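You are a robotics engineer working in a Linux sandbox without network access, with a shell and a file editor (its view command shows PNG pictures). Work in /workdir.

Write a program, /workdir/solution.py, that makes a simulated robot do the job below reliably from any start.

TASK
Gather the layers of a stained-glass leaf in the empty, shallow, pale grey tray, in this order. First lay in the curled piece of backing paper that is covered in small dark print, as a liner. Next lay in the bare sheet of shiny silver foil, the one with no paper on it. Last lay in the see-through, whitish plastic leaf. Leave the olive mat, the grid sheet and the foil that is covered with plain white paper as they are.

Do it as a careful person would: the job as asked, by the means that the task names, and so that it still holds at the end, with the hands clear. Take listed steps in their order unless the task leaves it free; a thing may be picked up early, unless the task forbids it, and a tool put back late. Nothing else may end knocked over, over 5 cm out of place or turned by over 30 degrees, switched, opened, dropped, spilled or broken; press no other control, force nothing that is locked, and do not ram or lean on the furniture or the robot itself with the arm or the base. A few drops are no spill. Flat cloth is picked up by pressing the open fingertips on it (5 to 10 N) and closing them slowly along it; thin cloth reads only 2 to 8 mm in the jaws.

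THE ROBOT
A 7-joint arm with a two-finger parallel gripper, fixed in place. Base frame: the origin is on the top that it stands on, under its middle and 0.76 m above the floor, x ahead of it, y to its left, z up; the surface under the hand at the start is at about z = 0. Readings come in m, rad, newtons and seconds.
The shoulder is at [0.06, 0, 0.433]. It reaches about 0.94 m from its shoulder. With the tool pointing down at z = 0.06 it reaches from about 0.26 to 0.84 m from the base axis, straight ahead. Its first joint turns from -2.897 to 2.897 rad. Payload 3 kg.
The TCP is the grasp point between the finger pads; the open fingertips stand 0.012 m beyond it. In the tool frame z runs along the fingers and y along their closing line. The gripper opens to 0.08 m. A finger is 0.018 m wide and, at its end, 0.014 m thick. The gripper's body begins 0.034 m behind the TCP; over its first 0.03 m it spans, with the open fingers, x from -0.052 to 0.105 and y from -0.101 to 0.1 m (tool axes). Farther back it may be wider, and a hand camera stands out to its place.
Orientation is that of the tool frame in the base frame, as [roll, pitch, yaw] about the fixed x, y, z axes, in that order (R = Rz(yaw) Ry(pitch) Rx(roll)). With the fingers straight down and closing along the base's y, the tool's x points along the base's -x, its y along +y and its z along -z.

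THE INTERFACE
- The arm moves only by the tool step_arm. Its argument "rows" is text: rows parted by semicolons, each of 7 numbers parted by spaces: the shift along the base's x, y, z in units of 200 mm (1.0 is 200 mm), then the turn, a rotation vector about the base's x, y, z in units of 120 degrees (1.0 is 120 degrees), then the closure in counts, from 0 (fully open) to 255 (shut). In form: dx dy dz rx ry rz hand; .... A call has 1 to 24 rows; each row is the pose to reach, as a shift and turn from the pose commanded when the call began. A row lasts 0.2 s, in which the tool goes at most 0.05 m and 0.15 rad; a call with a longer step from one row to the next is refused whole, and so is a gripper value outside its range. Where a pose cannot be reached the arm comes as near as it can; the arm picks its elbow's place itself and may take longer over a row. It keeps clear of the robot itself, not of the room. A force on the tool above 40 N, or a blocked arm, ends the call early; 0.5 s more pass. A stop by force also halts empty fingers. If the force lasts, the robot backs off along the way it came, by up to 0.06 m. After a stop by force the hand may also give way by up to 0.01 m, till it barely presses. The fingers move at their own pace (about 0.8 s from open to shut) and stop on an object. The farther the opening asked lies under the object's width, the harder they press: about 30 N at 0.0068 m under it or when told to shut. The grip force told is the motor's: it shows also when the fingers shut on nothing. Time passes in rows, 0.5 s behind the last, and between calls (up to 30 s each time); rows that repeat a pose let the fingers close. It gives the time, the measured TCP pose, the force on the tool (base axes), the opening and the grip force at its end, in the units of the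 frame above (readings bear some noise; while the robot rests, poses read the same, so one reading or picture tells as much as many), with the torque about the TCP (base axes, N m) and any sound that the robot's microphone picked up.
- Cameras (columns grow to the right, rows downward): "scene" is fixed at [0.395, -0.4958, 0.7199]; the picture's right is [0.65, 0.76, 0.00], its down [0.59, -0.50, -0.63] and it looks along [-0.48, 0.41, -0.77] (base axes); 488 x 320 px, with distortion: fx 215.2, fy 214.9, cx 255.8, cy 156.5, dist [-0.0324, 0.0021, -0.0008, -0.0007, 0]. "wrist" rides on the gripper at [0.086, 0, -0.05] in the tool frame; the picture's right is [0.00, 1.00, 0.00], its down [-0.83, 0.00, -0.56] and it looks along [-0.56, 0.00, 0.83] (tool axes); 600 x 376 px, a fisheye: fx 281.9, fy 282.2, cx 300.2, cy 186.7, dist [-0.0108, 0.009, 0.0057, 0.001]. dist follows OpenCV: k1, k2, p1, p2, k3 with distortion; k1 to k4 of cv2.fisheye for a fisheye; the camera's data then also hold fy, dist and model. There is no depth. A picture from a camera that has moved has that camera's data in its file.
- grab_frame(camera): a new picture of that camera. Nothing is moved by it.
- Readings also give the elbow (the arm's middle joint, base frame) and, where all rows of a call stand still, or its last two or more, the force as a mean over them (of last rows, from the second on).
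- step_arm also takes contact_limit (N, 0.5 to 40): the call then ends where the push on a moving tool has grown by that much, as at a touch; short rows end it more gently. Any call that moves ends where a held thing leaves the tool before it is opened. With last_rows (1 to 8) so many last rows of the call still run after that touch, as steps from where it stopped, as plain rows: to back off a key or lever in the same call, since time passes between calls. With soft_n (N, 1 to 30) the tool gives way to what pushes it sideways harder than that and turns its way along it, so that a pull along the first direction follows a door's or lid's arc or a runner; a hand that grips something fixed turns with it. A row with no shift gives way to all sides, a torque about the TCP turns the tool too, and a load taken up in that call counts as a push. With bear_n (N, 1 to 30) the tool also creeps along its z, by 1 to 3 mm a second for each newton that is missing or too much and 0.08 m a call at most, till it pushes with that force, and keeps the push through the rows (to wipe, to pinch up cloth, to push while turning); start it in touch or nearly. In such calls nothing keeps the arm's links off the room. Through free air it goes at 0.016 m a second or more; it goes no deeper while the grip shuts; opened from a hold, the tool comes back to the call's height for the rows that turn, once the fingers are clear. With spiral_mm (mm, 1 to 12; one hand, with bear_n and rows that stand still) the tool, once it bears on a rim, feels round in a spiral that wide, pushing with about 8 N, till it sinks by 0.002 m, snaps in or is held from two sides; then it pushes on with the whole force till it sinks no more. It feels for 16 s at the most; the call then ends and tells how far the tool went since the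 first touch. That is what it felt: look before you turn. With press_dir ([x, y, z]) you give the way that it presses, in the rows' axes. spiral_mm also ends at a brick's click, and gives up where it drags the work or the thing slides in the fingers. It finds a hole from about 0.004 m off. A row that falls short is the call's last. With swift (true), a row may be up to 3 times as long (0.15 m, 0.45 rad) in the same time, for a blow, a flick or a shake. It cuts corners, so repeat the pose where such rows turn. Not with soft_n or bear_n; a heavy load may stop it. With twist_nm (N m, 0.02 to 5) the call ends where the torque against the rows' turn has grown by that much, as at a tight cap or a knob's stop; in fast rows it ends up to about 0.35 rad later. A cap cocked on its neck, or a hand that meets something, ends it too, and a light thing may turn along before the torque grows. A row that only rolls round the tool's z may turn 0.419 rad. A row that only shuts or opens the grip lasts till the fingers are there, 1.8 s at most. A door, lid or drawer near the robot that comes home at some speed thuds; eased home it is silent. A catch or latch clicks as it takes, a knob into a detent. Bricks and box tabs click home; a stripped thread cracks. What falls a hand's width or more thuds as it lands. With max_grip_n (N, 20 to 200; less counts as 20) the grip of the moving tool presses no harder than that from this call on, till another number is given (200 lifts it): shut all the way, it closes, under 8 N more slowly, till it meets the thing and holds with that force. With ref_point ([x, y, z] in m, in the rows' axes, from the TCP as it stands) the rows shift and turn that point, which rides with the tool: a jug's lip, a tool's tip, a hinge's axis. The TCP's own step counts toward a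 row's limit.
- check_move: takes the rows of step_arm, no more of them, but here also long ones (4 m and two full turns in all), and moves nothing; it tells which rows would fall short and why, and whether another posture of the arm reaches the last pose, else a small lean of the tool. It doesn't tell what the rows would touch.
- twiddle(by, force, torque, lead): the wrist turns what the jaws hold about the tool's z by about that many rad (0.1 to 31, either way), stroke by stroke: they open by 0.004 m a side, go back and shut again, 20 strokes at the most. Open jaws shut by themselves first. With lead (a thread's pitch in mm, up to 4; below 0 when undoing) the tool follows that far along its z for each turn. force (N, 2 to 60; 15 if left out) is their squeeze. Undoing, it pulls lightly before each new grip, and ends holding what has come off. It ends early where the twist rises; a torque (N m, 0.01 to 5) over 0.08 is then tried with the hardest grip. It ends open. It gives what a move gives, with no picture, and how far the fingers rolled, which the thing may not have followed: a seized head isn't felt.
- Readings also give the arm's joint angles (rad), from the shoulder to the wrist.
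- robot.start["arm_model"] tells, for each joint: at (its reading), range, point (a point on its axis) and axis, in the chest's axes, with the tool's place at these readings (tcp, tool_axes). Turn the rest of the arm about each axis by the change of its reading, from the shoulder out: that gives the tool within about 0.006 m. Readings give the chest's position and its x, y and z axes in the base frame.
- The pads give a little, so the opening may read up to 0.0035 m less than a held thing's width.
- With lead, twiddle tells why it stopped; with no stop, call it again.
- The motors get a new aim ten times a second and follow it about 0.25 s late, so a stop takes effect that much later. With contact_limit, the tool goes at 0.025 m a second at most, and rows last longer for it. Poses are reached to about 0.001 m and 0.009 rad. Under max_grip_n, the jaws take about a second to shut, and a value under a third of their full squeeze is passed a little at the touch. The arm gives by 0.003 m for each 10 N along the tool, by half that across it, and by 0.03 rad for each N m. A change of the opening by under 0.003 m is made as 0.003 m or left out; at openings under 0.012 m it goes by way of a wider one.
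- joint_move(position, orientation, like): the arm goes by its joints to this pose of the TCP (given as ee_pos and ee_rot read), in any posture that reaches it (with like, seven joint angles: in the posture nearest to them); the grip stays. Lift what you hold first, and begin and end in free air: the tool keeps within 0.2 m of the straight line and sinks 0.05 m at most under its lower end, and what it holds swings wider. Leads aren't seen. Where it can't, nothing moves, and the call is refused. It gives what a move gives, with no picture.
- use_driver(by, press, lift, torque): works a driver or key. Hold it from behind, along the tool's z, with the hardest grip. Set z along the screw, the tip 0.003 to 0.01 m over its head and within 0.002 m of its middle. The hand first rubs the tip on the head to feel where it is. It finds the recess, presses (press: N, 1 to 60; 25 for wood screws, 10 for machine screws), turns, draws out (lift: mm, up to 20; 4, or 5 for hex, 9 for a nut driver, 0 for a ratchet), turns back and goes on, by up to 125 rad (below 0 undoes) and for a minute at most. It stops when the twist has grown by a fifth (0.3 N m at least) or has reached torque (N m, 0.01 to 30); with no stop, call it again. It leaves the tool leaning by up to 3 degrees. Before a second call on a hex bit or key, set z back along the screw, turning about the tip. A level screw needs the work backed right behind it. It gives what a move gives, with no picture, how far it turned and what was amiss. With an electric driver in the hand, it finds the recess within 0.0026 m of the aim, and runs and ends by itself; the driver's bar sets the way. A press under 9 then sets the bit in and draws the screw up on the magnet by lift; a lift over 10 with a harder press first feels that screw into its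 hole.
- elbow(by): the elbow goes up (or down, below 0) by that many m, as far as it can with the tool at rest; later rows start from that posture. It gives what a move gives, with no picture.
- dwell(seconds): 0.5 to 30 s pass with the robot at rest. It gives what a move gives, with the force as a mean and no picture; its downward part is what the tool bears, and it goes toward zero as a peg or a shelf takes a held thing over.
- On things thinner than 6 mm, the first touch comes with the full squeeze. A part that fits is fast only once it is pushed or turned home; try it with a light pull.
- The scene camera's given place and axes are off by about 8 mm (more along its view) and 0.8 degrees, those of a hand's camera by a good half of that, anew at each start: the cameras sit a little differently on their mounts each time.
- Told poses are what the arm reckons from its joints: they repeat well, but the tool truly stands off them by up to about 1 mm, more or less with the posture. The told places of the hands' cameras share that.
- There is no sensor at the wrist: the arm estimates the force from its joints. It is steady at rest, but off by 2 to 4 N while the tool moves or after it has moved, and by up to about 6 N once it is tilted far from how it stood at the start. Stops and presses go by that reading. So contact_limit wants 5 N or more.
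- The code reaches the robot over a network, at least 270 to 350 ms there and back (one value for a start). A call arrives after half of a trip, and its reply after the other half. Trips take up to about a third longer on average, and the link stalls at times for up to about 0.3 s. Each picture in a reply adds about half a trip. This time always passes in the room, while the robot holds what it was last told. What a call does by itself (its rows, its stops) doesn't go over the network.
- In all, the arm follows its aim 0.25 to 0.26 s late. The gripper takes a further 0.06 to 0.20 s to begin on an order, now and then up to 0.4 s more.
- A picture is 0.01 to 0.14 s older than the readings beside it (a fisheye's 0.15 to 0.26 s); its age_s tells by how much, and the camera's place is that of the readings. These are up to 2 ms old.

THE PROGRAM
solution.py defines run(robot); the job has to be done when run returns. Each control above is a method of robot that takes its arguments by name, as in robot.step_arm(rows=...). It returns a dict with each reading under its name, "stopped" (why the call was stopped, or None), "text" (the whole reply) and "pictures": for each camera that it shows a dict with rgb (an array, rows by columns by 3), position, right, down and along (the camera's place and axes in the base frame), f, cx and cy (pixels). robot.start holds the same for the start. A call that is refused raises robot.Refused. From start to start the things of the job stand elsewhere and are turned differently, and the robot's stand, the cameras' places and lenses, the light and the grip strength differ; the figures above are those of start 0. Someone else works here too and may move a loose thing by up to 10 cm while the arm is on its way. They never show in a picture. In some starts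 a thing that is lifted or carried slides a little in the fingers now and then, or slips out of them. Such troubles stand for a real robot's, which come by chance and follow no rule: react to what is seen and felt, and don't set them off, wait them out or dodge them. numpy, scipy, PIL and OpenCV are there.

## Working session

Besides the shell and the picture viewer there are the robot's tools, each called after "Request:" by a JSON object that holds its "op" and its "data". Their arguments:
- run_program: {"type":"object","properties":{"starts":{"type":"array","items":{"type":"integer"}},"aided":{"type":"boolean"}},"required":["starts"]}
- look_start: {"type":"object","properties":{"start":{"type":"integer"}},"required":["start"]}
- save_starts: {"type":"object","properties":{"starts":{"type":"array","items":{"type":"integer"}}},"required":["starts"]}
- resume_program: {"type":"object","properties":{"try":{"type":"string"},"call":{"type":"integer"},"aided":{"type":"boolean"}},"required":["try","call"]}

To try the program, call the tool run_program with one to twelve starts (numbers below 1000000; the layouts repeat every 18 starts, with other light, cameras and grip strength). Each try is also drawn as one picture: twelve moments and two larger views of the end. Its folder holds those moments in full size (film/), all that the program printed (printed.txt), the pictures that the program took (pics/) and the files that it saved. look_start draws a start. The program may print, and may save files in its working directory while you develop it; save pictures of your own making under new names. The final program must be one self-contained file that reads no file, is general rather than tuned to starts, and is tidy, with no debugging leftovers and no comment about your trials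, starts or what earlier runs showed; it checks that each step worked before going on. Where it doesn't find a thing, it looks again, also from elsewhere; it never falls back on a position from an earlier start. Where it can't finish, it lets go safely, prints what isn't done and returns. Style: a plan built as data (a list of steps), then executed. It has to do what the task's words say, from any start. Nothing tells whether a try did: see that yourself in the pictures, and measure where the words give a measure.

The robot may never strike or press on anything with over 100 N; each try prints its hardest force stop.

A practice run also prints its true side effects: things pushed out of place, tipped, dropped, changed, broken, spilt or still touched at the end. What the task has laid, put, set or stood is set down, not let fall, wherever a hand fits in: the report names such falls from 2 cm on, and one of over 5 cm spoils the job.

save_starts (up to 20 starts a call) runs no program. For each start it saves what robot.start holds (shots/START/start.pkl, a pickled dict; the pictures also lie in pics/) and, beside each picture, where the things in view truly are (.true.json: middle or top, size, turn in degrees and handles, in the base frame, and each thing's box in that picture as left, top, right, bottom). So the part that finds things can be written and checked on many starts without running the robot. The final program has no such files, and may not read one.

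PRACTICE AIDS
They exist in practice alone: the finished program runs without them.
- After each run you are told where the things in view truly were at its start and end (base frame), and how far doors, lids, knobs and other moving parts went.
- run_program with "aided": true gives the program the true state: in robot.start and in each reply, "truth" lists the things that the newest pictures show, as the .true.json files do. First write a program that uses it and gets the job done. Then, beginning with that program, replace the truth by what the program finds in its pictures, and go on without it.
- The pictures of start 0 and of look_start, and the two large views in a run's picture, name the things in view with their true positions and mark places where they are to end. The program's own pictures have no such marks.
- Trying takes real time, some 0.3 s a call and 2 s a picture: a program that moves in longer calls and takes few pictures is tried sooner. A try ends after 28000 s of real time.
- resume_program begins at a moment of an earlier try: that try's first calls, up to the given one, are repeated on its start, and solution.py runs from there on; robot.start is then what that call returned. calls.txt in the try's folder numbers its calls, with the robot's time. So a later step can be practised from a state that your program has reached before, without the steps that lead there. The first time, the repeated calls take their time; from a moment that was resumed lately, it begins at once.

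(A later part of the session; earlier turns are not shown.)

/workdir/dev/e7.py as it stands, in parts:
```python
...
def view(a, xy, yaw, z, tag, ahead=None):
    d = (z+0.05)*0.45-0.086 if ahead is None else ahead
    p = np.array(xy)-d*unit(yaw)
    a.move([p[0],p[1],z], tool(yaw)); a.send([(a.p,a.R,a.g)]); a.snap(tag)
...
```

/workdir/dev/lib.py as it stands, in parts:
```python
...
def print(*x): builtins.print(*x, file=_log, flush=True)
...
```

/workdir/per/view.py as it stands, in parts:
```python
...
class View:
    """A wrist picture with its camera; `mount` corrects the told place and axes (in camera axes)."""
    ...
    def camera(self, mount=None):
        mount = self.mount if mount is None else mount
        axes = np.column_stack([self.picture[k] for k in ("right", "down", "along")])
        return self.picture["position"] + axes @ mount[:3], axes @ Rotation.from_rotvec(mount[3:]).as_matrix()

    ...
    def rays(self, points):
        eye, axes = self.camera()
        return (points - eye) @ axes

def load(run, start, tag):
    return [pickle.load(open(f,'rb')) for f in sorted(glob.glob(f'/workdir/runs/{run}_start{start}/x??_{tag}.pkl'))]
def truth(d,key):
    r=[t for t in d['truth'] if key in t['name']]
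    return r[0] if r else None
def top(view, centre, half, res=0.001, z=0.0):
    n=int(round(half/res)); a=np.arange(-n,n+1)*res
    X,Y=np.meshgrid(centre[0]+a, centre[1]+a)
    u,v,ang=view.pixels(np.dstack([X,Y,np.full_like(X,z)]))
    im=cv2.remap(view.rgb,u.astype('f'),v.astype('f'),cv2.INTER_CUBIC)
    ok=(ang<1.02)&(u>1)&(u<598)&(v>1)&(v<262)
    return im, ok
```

View /tmp/m.png

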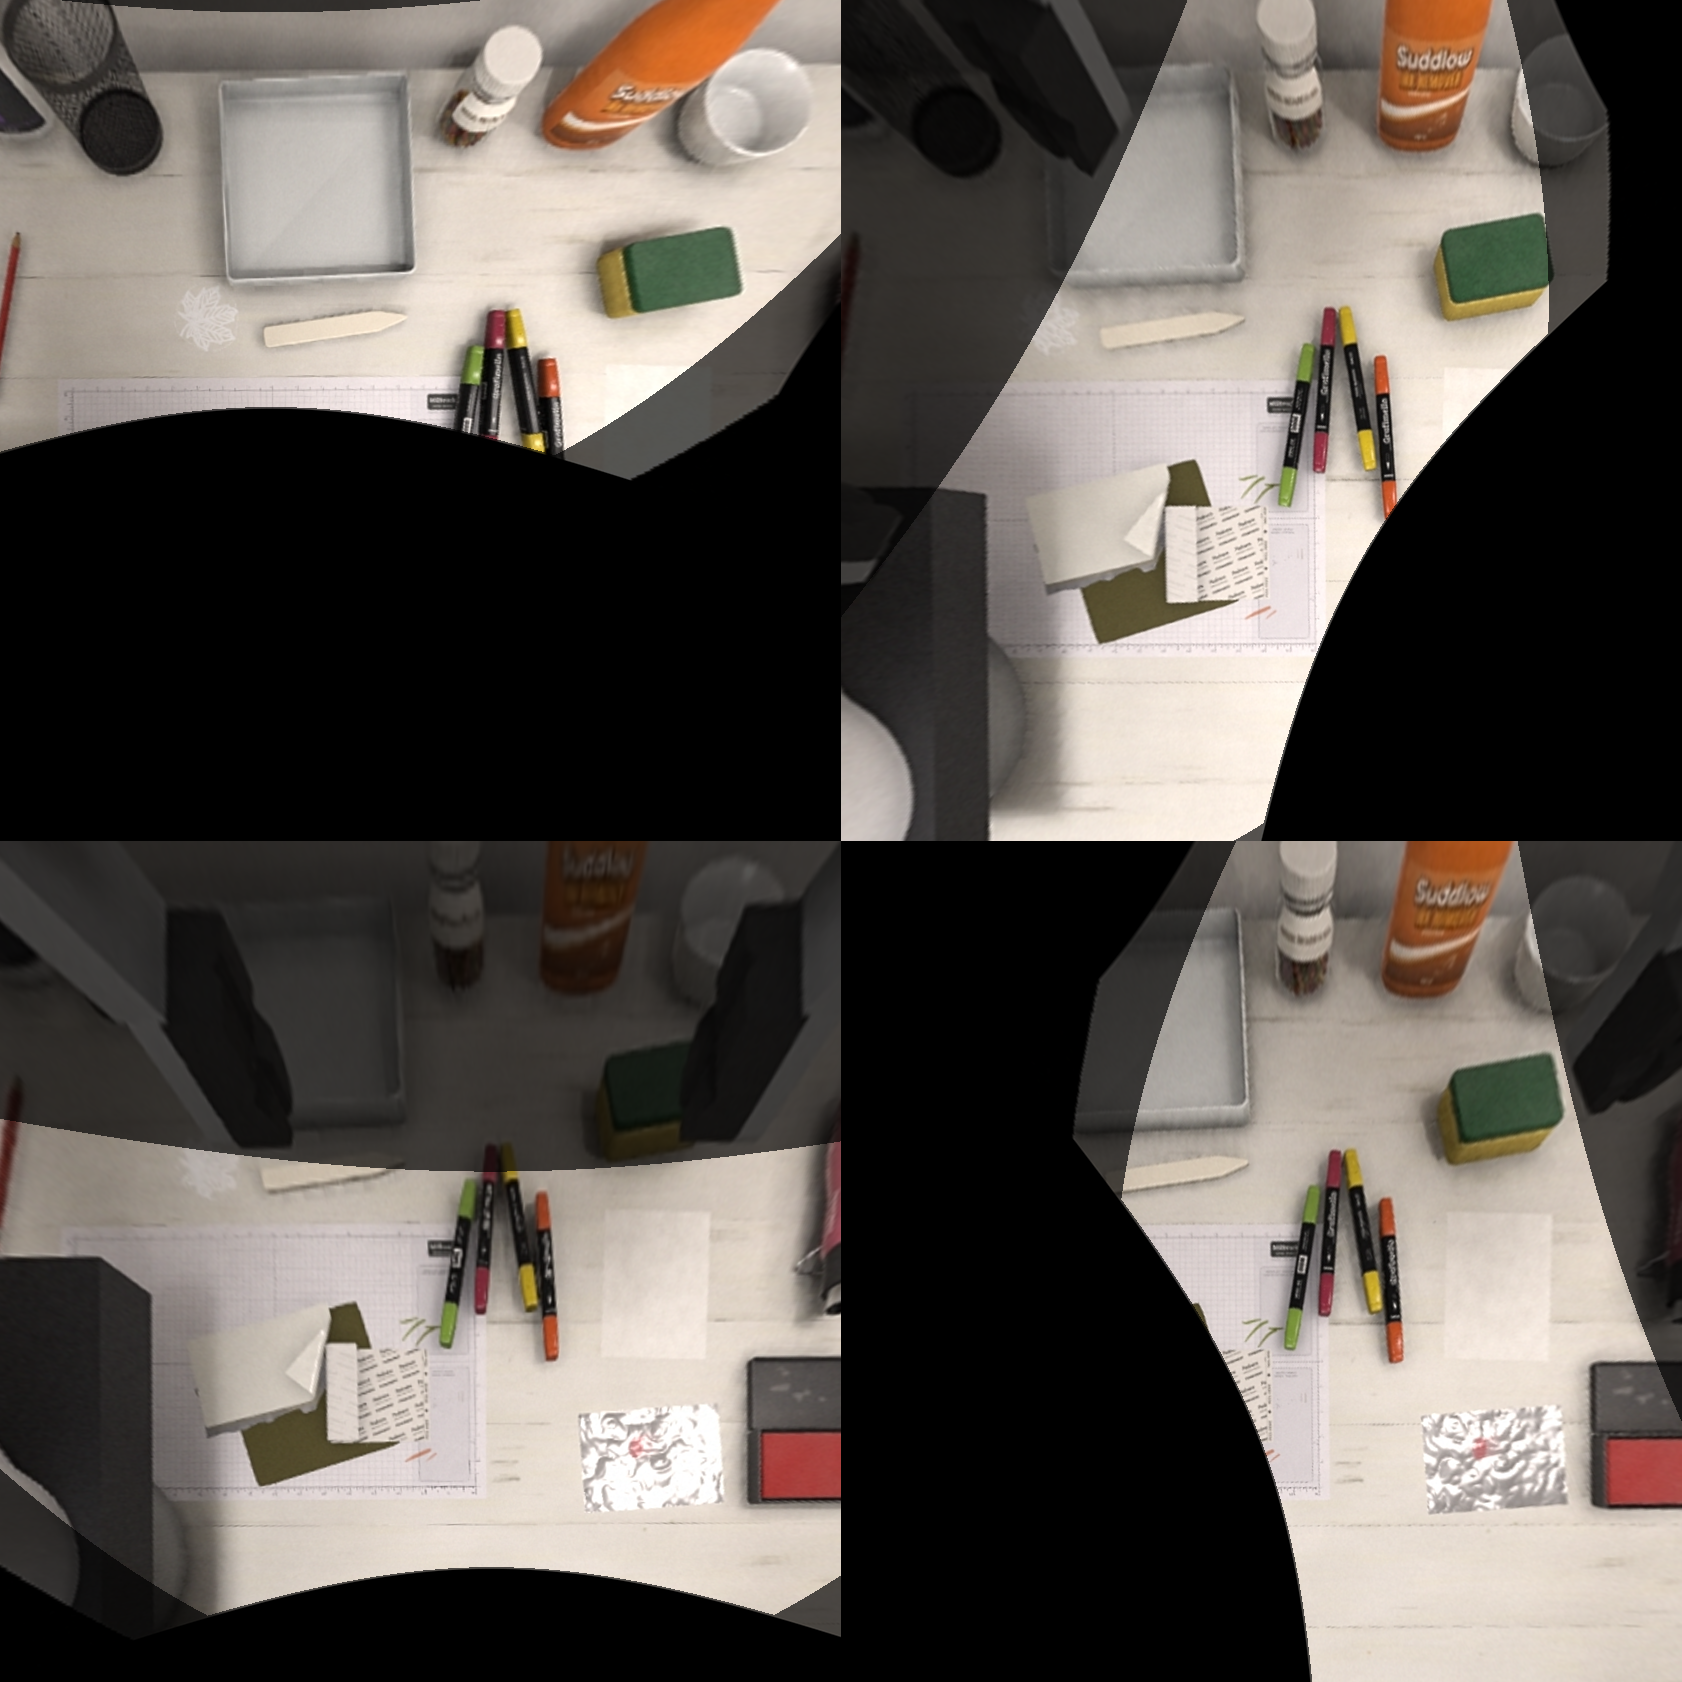

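```bash
cd /workdir; python - <<'E'
import sys; sys.path.insert(0,'/workdir/per')
from view import *
d=load('016',28,'s3')[0]
for t in d['truth']:
    if any(k in t['name'] for k in ('olive','mat','grid','foil','printed','acetate','card')): print(t)
print([t['name'] for t in d['truth']])
E
ls runs/010_start18/*.pkl | xargs -n1 basename | tr '\n' ' '
```

```text
{'name': 'printed backing paper', 'centre': [0.298, 0.165, 0.004], 'corners': [[0.356, 0.213, 0.0], [0.256, 0.211, 0.009], [0.258, 0.117, 0.009], [0.357, 0.119, 0.001]], 'top_z': 0.011, 'own_corners': [[0.289, 0.118, 0.01], [0.357, 0.119, 0.001], [0.356, 0.213, 0.0], [0.287, 0.212, 0.01]], 'lies_open': 0.77}
{'name': 'flat foil piece', 'centre': [0.58, 0.1, 0.0], 'corners': [[0.646, 0.155, 0.0], [0.507, 0.145, 0.0], [0.514, 0.045, 0.0], [0.653, 0.055, 0.0]], 'top_z': 0.0, 'own_corners': [[0.514, 0.045, 0.0], [0.653, 0.055, 0.0], [0.646, 0.155, 0.0], [0.507, 0.145, 0.0]], 'lies_open': 1.0}
{'name': 'uncolored acetate leaf', 'centre': [0.135, 0.402, 0.0], 'corners': [[0.141, 0.437, 0.0], [0.101, 0.401, 0.0], [0.13, 0.367, 0.0], [0.164, 0.386, 0.0]], 'top_z': 0.0, 'own_corners': [[0.101, 0.393, 0.0], [0.145, 0.367, 0.0], [0.164, 0.41, 0.0], [0.127, 0.436, 0.0]], 'lies_open': 1.0}
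{'name': 'silicone mat', 'centre': [0.233, 0.167, 0.001], 'corners': [[0.283, 0.26, 0.001], [0.14, 0.216, 0.001], [0.184, 0.074, 0.001], [0.326, 0.118, 0.001]], 'top_z': 0.001, 'own_corners': [[0.184, 0.074, 0.001], [0.326, 0.118, 0.001], [0.283, 0.26, 0.001], [0.14, 0.216, 0.001]], 'lies_open': 1.0}
{'name': 'card with a powdered leaf', 'centre': [0.585, 0.275, 0.0], 'corners': [[0.535, 0.351, 0.0], [0.53, 0.203, 0.0], [0.635, 0.199, 0.0], [0.64, 0.347, 0.0]], 'top_z': 0.0, 'own_corners': [[0.635, 0.199, 0.0], [0.64, 0.347, 0.0], [0.535, 0.351, 0.0], [0.53, 0.203, 0.0]], 'lies_open': 1.0}
{'name': 'grid paper sheet', 'centre': [0.198, 0.2, 0.0], 'corners': [[0.414, 0.34, 0.0], [-0.018, 0.34, 0.0], [-0.018, 0.06, 0.0], [0.414, 0.06, 0.0]], 'top_z': 0.0, 'own_corners': [[-0.018, 0.06, 0.0], [0.414, 0.06, 0.0], [0.414, 0.34, 0.0], [-0.018, 0.34, 0.0]], 'lies_open': 1.0}
['printed backing paper', 'marker tray', 'flat foil piece', 'uncolored acetate leaf', 'brush tip cap', 'brush tip cap', 'brush tip cap', 'brush tip cap', 'marker', 'marker', 'silicone mat', 'marker', 'marker', 'fine tip cap', 'card with a powdered leaf', 'grid paper sheet']
x01_s1.pkl x02_s2.pkl x03_s3.pkl x04_s4.pkl x05_paper.pkl x06_paper_pre.pkl x07_paper_lift.pkl x08_paper_up.pkl x09_paper_over.pkl x10_paper_rel_lift.pkl x11_tray1.pkl x12_foil.pkl x13_foil_pre.pkl x14_foil_lift.pkl x15_foil_near.pkl x16_foil_over.pkl x17_foil_spread.pkl x18_foil_rel_lift.pkl x19_tray2.pkl x20_leaf.pkl x21_leaf_pre.pkl x22_leaf_closed.pkl x23_leaf_lift.pkl x24_leaf_over.pkl x25_leaf_down.pkl x26_tray3.pkl 
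```

```bash
cd /workdir; cat > per/cal.py <<'E'
import sys; sys.path.insert(0,'/workdir/per')
from view import *
import itertools, time

def detail(view, centre, half):
    im, ok = top(view, centre, half)
    g = np.log(im.mean(axis=2).astype('f')+10)
    return cv2.GaussianBlur(g,(0,0),1.0)-cv2.GaussianBlur(g,(0,0),5), ok

def matches(views, centre, half, reach, R=12):
    maps=[detail(v,centre,half) for v in views]; out=[]
    for i,j in itertools.combinations(range(len(views)),2):
        (a,oka),(b,okb)=maps[i],maps[j]
        k=2*(R+reach)+1
        both=cv2.erode((oka&okb).astype('u1'),np.ones((k,k),'u1'),borderValue=0)
        pts=cv2.goodFeaturesToTrack(np.clip(a,-.08,.08),250,0.01,10,mask=both,blockSize=9)
        P,Q=[],[]
        for x,y in ([] if pts is None else pts[:,0].astype(int)):
            s=cv2.matchTemplate(b[y-R-reach:y+R+reach+1,x-R-reach:x+R+reach+1],a[y-R:y+R+1,x-R:x+R+1],cv2.TM_CCOEFF_NORMED)
            r,c=np.unravel_index(s.argmax(),s.shape)
            if s[r,c]<0.7 or not (0<r<2*reach and 0<c<2*reach): continue
            dx=(s[r,c+1]-s[r,c-1])/(2*(2*s[r,c]-s[r,c+1]-s[r,c-1])+1e-9); dy=(s[r+1,c]-s[r-1,c])/(2*(2*s[r,c]-s[r+1,c]-s[r-1,c])+1e-9)
            best=s[r,c]; s[max(r-2,0):r+3,max(c-2,0):c+3]=-1
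            if s.max()>best-0.08: continue
            P.append((x,y)); Q.append((x+c-reach+dx,y+r-reach+dy))
        if P:
            w=lambda p: np.c_[np.array(p)*0.001-half+centre,np.zeros(len(p))]
            out.append((views[i],views[i].rays(w(P)),views[j],views[j].rays(w(Q))))
    return out

def hit(view, rays, mount):
    eye,axes=view.camera(mount); d=rays@axes.T
    return eye[:2]-d[:,:2]*(eye[2]/d[:,2:])

def calibrate(views, mount, centre, half=0.25, verbose=False):
    for reach,scale in ((16,0.002),(6,0.0006),(6,0.0004)):
        m=matches(views,np.array(centre),half,reach)
        def res(x):
            e=np.concatenate([hit(a,p,x)-hit(b,q,x) for a,p,b,q in m])
            return np.r_[e.ravel()/scale, x/np.array([.005,.005,.005,.01,.01,.01])*0.7]
        r=least_squares(res,mount,loss='cauchy',x_scale=0.003); mount[:]=r.x
        e=np.hypot(*r.fun[:-6].reshape(-1,2).T)*scale
    return len(e), (e<0.0007).sum(), np.median(e)

if __name__=='__main__':
  for run,starts in (('016',(22,34,35,26,28,29,30,31)),('010',range(18,26))):
    for s in starts:
      for tags in (('s1','s2','s3','s4','paper','paper_pre'),('s2','s3','paper'),):
        mount=np.zeros(6); ds=[load(run,s,t)[0] for t in tags]
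        if run=='016' and s in (22,34) and 'paper_pre' in tags: ds=ds[:-1]
        t=time.time(); r=calibrate([View(d['pic'],mount) for d in ds],mount,truth(load(run,s,'s3')[0],'printed')['centre'][:2])
        print(run,s,len(ds),np.round(mount[:3]*1e3,1),np.round(np.degrees(mount[3:]),2),r[:2],round(r[2]*1e3,2),round(time.time()-t,1))
        if len(tags)>3: np.save(f'/workdir/per/mount_{run}_{s}.npy',mount)
E
python per/cal.py
```

```text
016 22 5 [1.7 2.3 8. ] [ 0.11 -0.62 -0.04] (454, np.int64(194)) 0.96 0.9
016 22 3 [1.8 2.  8.8] [ 0.04 -0.56 -0.11] (302, np.int64(182)) 0.5 0.6
016 34 5 [ 1.4 -5.3  1.2] [-0.   -0.38  0.07] (384, np.int64(149)) 1.05 0.8
016 34 3 [ 2.6 -3.5  2.5] [ 0.5  -0.64  0.53] (288, np.int64(156)) 0.6 0.5
016 35 6 [-1.  -1.  -4.2] [0.07 0.43 0.32] (739, np.int64(381)) 0.67 1.1
016 35 3 [-0.7 -1.6 -3.5] [-0.04  0.47  0.25] (367, np.int64(237)) 0.46 0.5
016 26 6 [ 2.4  0.5 -2.1] [-0.11 -0.06  0.28] (810, np.int64(463)) 0.59 1.3
016 26 3 [ 2.6  0.5 -1.9] [-0.11 -0.05  0.26] (360, np.int64(259)) 0.39 0.5
016 28 6 [-1.2 -0.8 -4.2] [-0.07  0.1   0.49] (808, np.int64(506)) 0.5 1.3
016 28 3 [-0.9 -1.1 -3.2] [-0.06  0.08  0.56] (360, np.int64(242)) 0.46 0.6
016 29 6 [1.8 3.9 6.8] [0.24 0.12 0.01] (770, np.int64(428)) 0.58 1.3
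016 29 3 [2.2 3.7 7.3] [ 0.21  0.09 -0.02] (360, np.int64(243)) 0.44 0.6
016 30 6 [ 2.7 -2.8 -4.3] [ 0.72 -0.02 -0.4 ] (820, np.int64(511)) 0.51 1.3
016 30 3 [ 2.9 -2.9 -3.9] [ 0.82 -0.09 -0.17] (363, np.int64(228)) 0.47 0.6
016 31 6 [ -3.5  -2.4 -11.9] [-0.62  0.33 -0.09] (803, np.int64(465)) 0.56 1.2
016 31 3 [ -3.3  -2.7 -10.9] [-0.65  0.38 -0.12] (378, np.int64(225)) 0.49 0.5
010 18 6 [2.2 3.5 6.8] [-0.18  0.    0.31] (704, np.int64(331)) 0.75 1.2
010 18 3 [2.6 3.4 7.3] [-0.21 -0.    0.27] (336, np.int64(219)) 0.45 0.5
010 19 6 [ 1.8 -4.2 -4.3] [-0.35  0.04 -0.73] (741, np.int64(344)) 0.76 1.2
010 19 3 [ 1.9 -3.6 -4.5] [-0.17 -0.06 -0.47] (341, np.int64(214)) 0.42 0.5
010 20 6 [ 4.3 -4.3 -6.5] [ 0.14  0.31 -0.15] (718, np.int64(430)) 0.52 1.1
010 20 3 [ 4.7 -4.8 -6.1] [ 0.06  0.29 -0.21] (318, np.int64(202)) 0.49 0.5
010 21 6 [-0.9 -1.3 -6. ] [-0.64  0.59  0.25] (782, np.int64(419)) 0.63 1.4
010 21 3 [-0.7 -1.4 -6.4] [-0.69  0.55  0.17] (309, np.int64(202)) 0.43 0.5
010 22 6 [2.3 2.5 8.9] [ 0.22 -0.72  0.13] (584, np.int64(221)) 1.05 1.2
010 22 3 [3.1 2.2 8.7] [ 0.06 -0.79 -0.02] (281, np.int64(173)) 0.52 0.6
010 23 6 [-0.4  3.3  7. ] [-0.62 -0.24 -0.08] (727, np.int64(381)) 0.66 1.2
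010 23 3 [-0.1  3.3  7.1] [-0.65 -0.26 -0.08] (340, np.int64(238)) 0.45 0.5
010 24 6 [ 1.1  0.2 -2.2] [ 0.08 -0.1  -0.33] (787, np.int64(422)) 0.64 1.3
010 24 3 [ 1.7 -0.1 -1.7] [ 0.09 -0.16 -0.24] (325, np.int64(215)) 0.46 0.5
010 25 6 [ 1.  -1.   2.8] [-0.37  0.   -0.01] (683, np.int64(357)) 0.64 1.1
010 25 3 [ 1.1 -1.3  3.2] [-0.42  0.03 -0.03] (315, np.int64(203)) 0.46 0.5
```

```bash
cd /workdir; cat > per/sheet.py <<'E'
import sys; sys.path.insert(0,'/workdir/per')
from view import *
ALL=[('016',s) for s in (22,34,35,26,28,29,30,31)]+[('010',s) for s in range(18,26)]
def V(run,s,d): return View(d['pic'],np.load(f'/workdir/per/mount_{run}_{s}.npy'))
def grid(ims,cols,out='/tmp/m.png'):
    ims=list(ims)
    while len(ims)%cols: ims.append(np.zeros_like(ims[0]))
    cv2.imwrite(out,np.vstack([np.hstack(ims[i:i+cols]) for i in range(0,len(ims),cols)]))
if __name__=='__main__':
    tag,key,half,res=sys.argv[1],sys.argv[2],float(sys.argv[3]),float(sys.argv[4]); z=float(sys.argv[5]) if len(sys.argv)>5 else 0
    ims=[]
    for run,s in ALL:
        d=load(run,s,tag)[-1]; t=truth(d,key); c=np.array(t['centre'][:2])
        im,ok=top(V(run,s,d),c,half,res,z); im=np.ascontiguousarray(im[...,::-1])
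        for k in t.get('own_corners',[]): cv2.circle(im,tuple(np.round((np.array(k[:2])-c+half)/res).astype(int)),2,(0,0,255),-1)
        ims.append(im[::-1])
    grid(ims,4)
E
python per/sheet.py paper printed 0.085 0.0004
```

```text
(no output)
```

View /tmp/m.png

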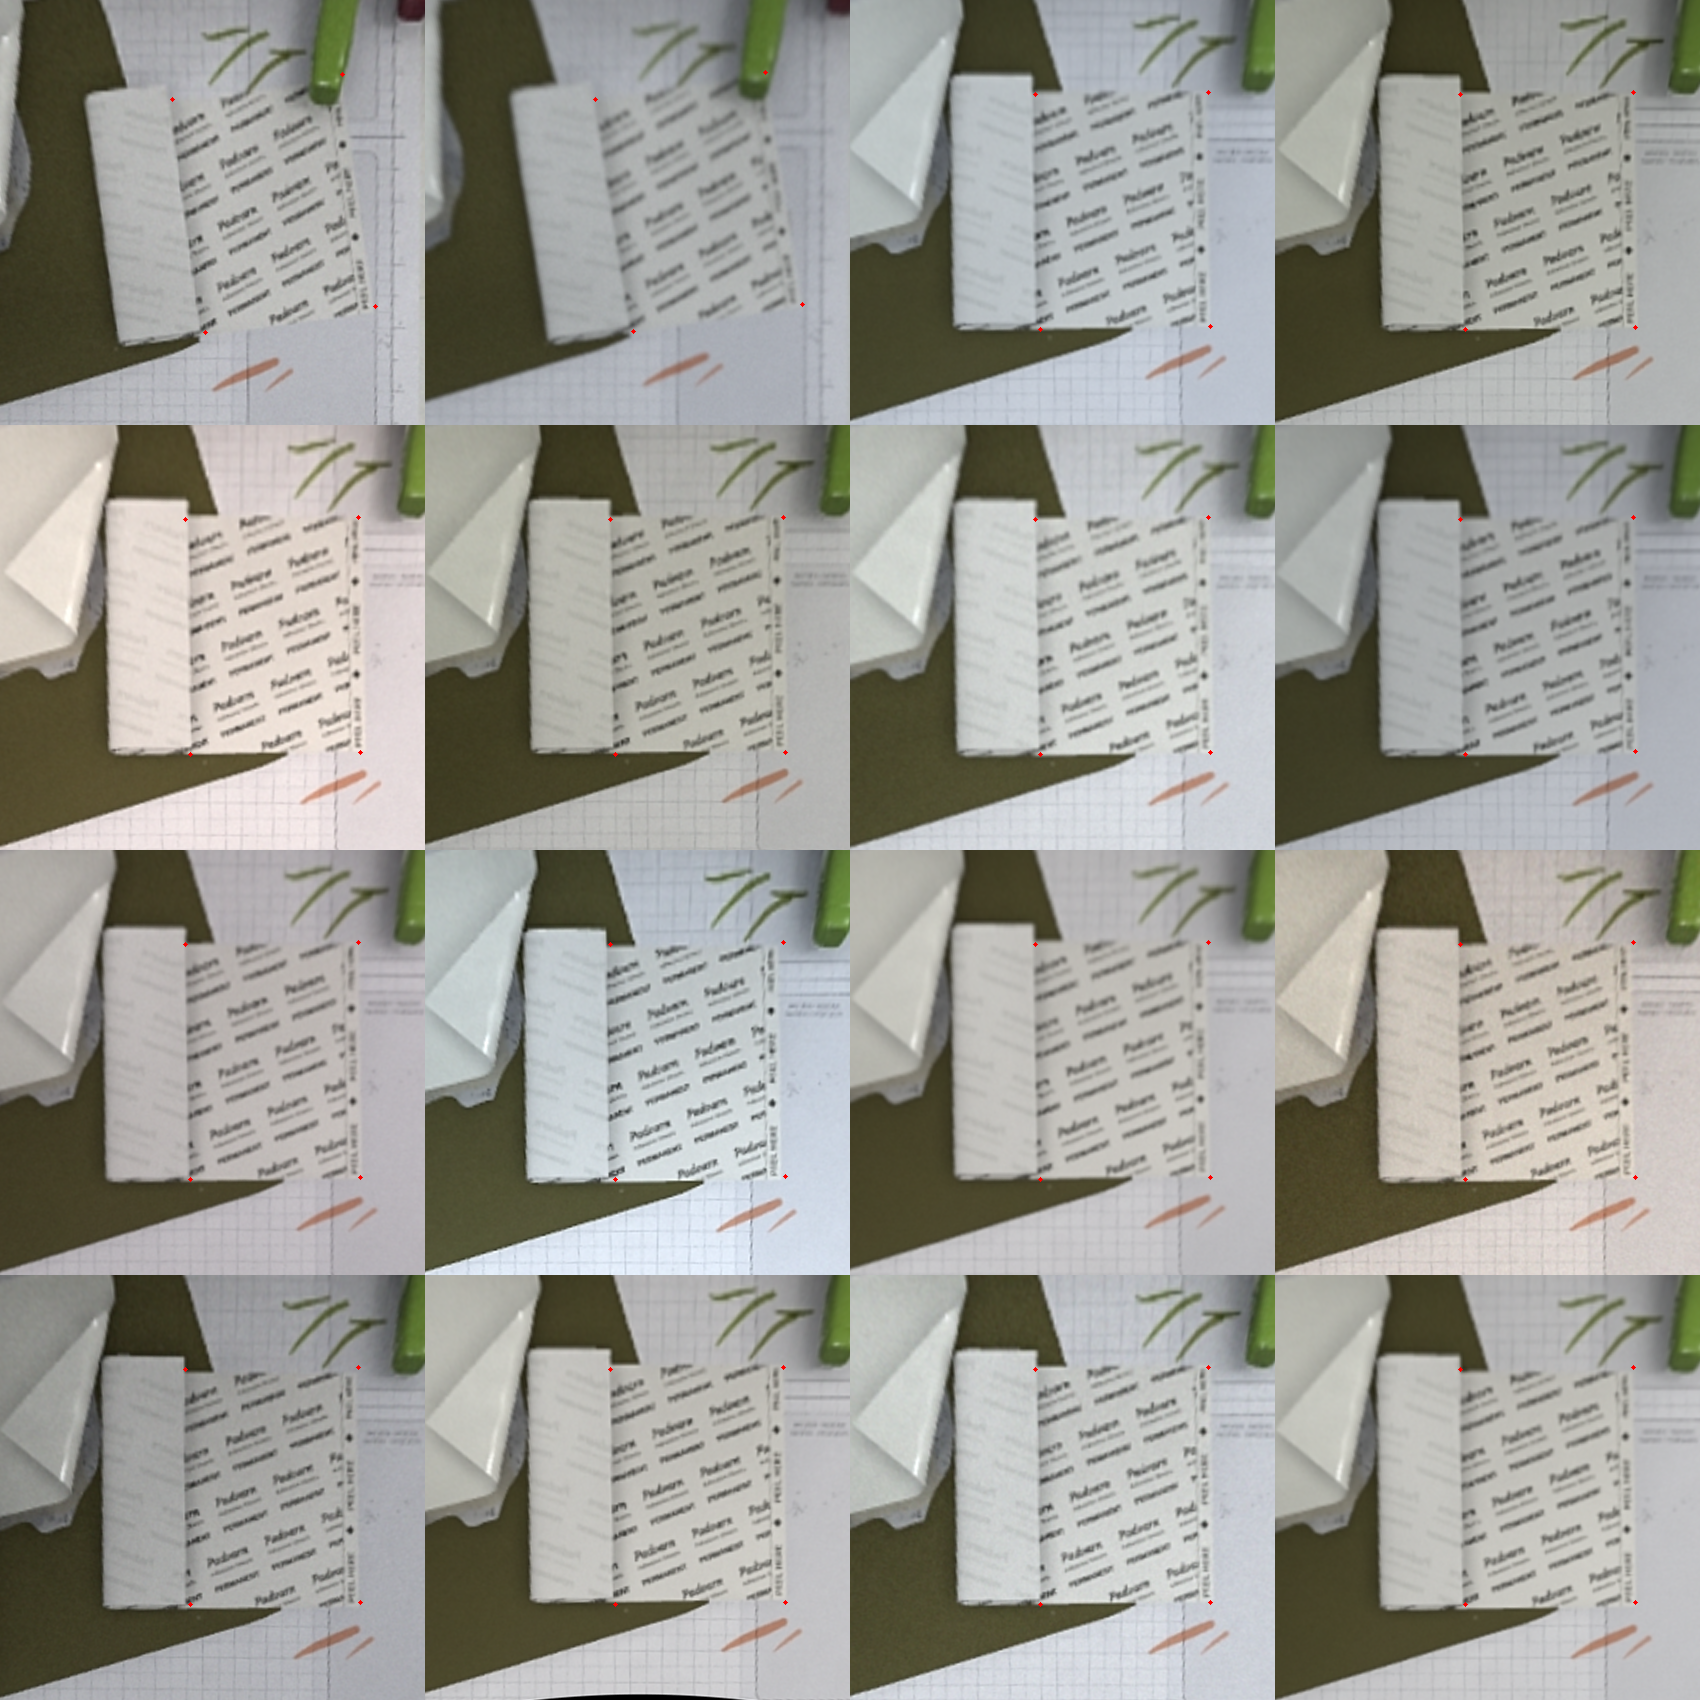

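```bash
cd /workdir; python per/sheet.py foil "flat foil" 0.11 0.0006; cp /tmp/m.png /tmp/m1.png; python per/sheet.py leaf acetate 0.06 0.00033;  cp /tmp/m.png /tmp/m2.png
```

```text
Traceback (most recent call last):
  File "/workdir/per/sheet.py", line 13, in <module>
    d=load(run,s,tag)[-1]; t=truth(d,key); c=np.array(t['centre'][:2])
      ~~~~~~~~~~~~~~~^^^^
IndexError: list index out of range
```

View /tmp/m1.png

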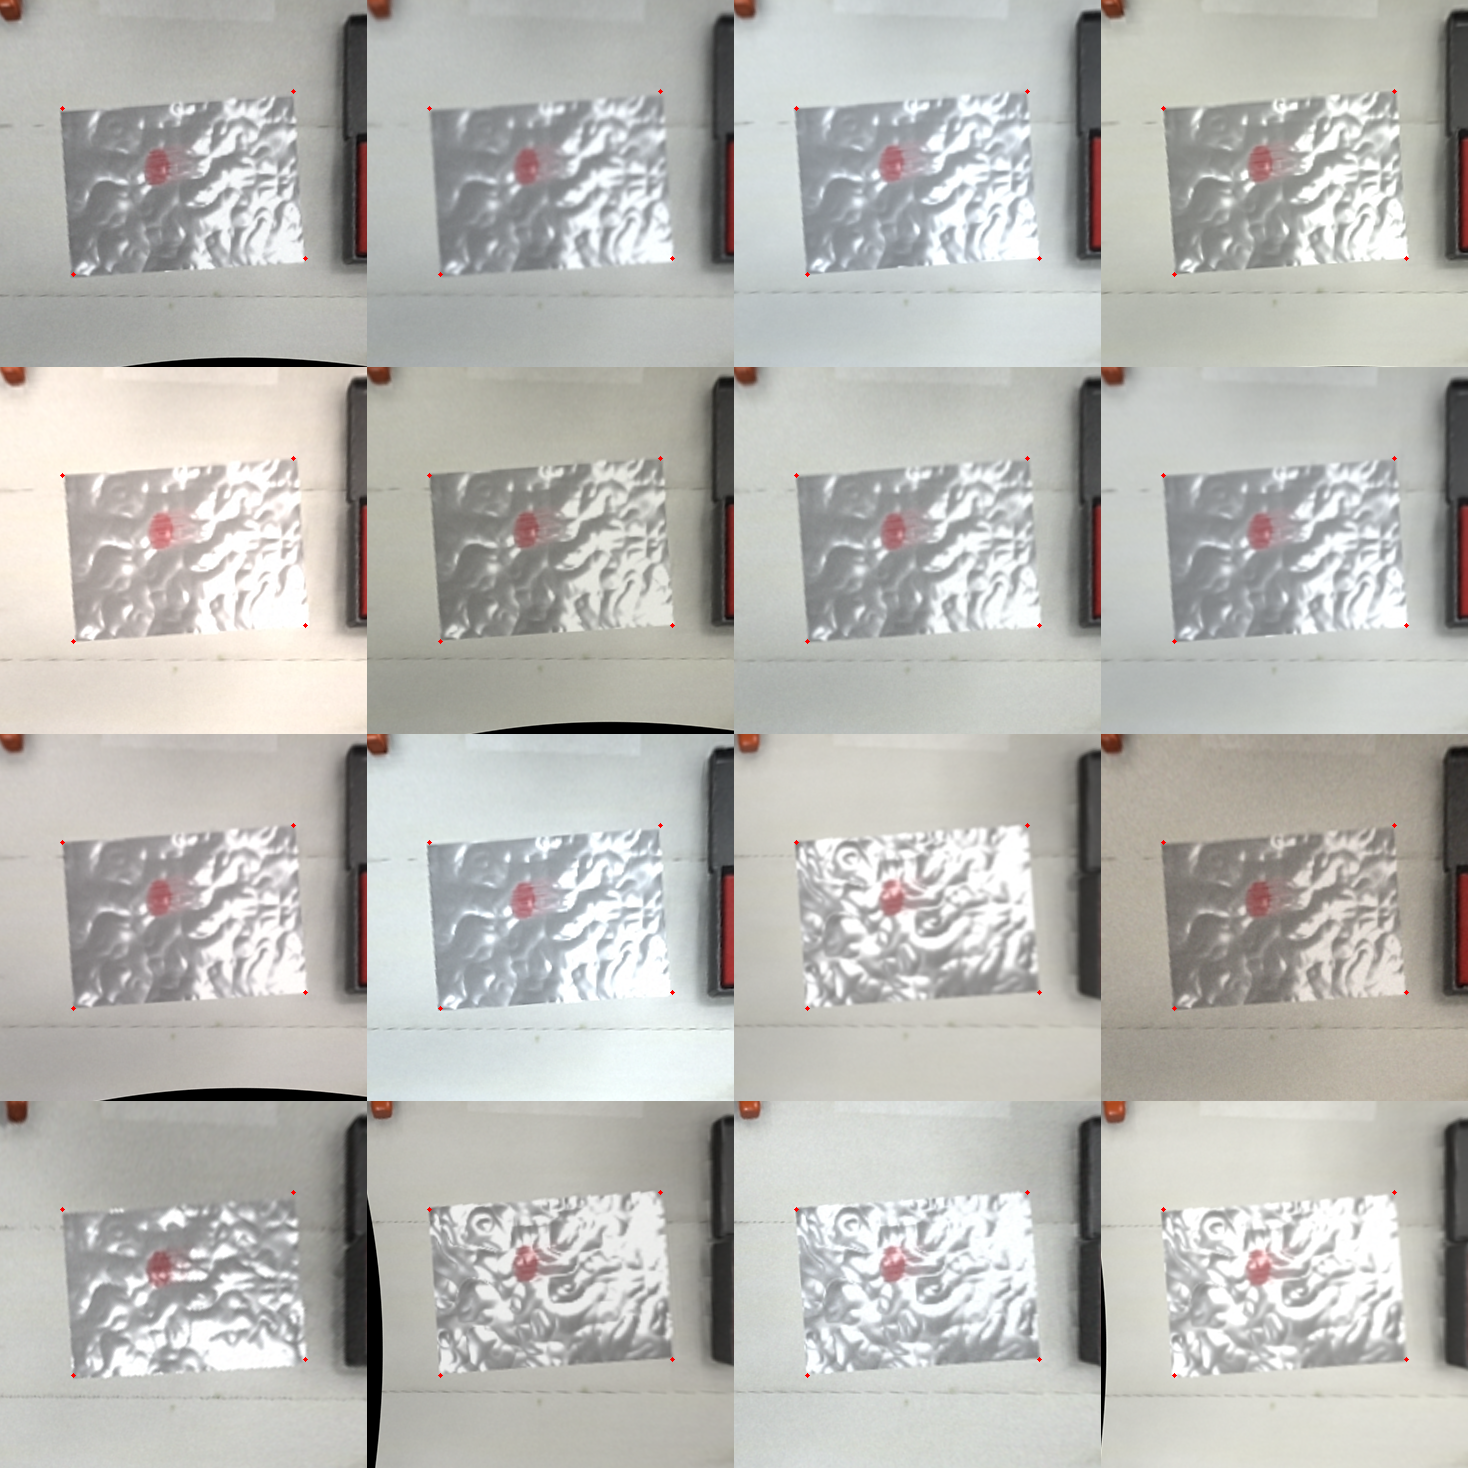

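View /tmp/m2.png

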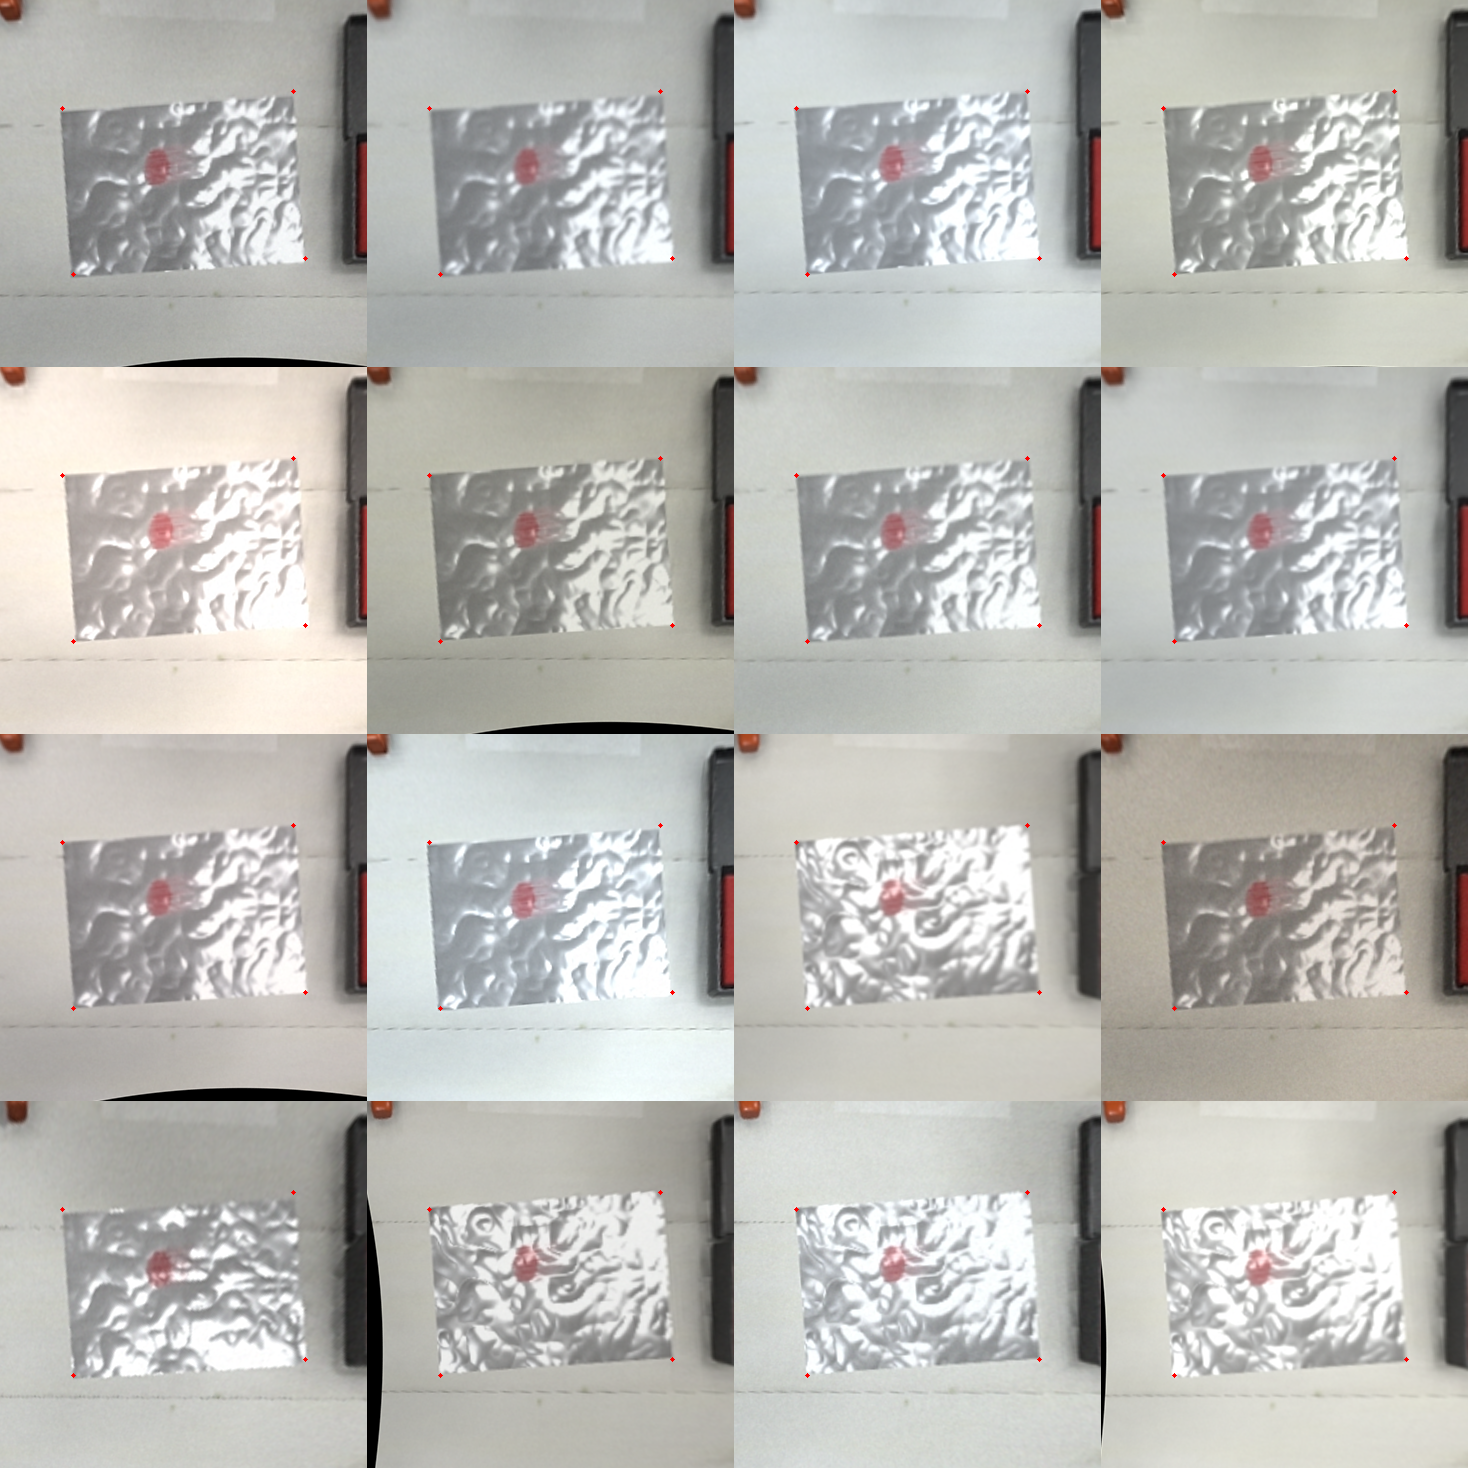

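```bash
cd /workdir; sed -i 's/        d=load(run,s,tag)\[-1\]; t=truth(d,key); c=/        if not load(run,s,tag): continue\n        d=load(run,s,tag)[-1]; t=truth(d,key); c=/' per/sheet.py; python per/sheet.py leaf acetate 0.06 0.00033
```

```text
(no output)
```

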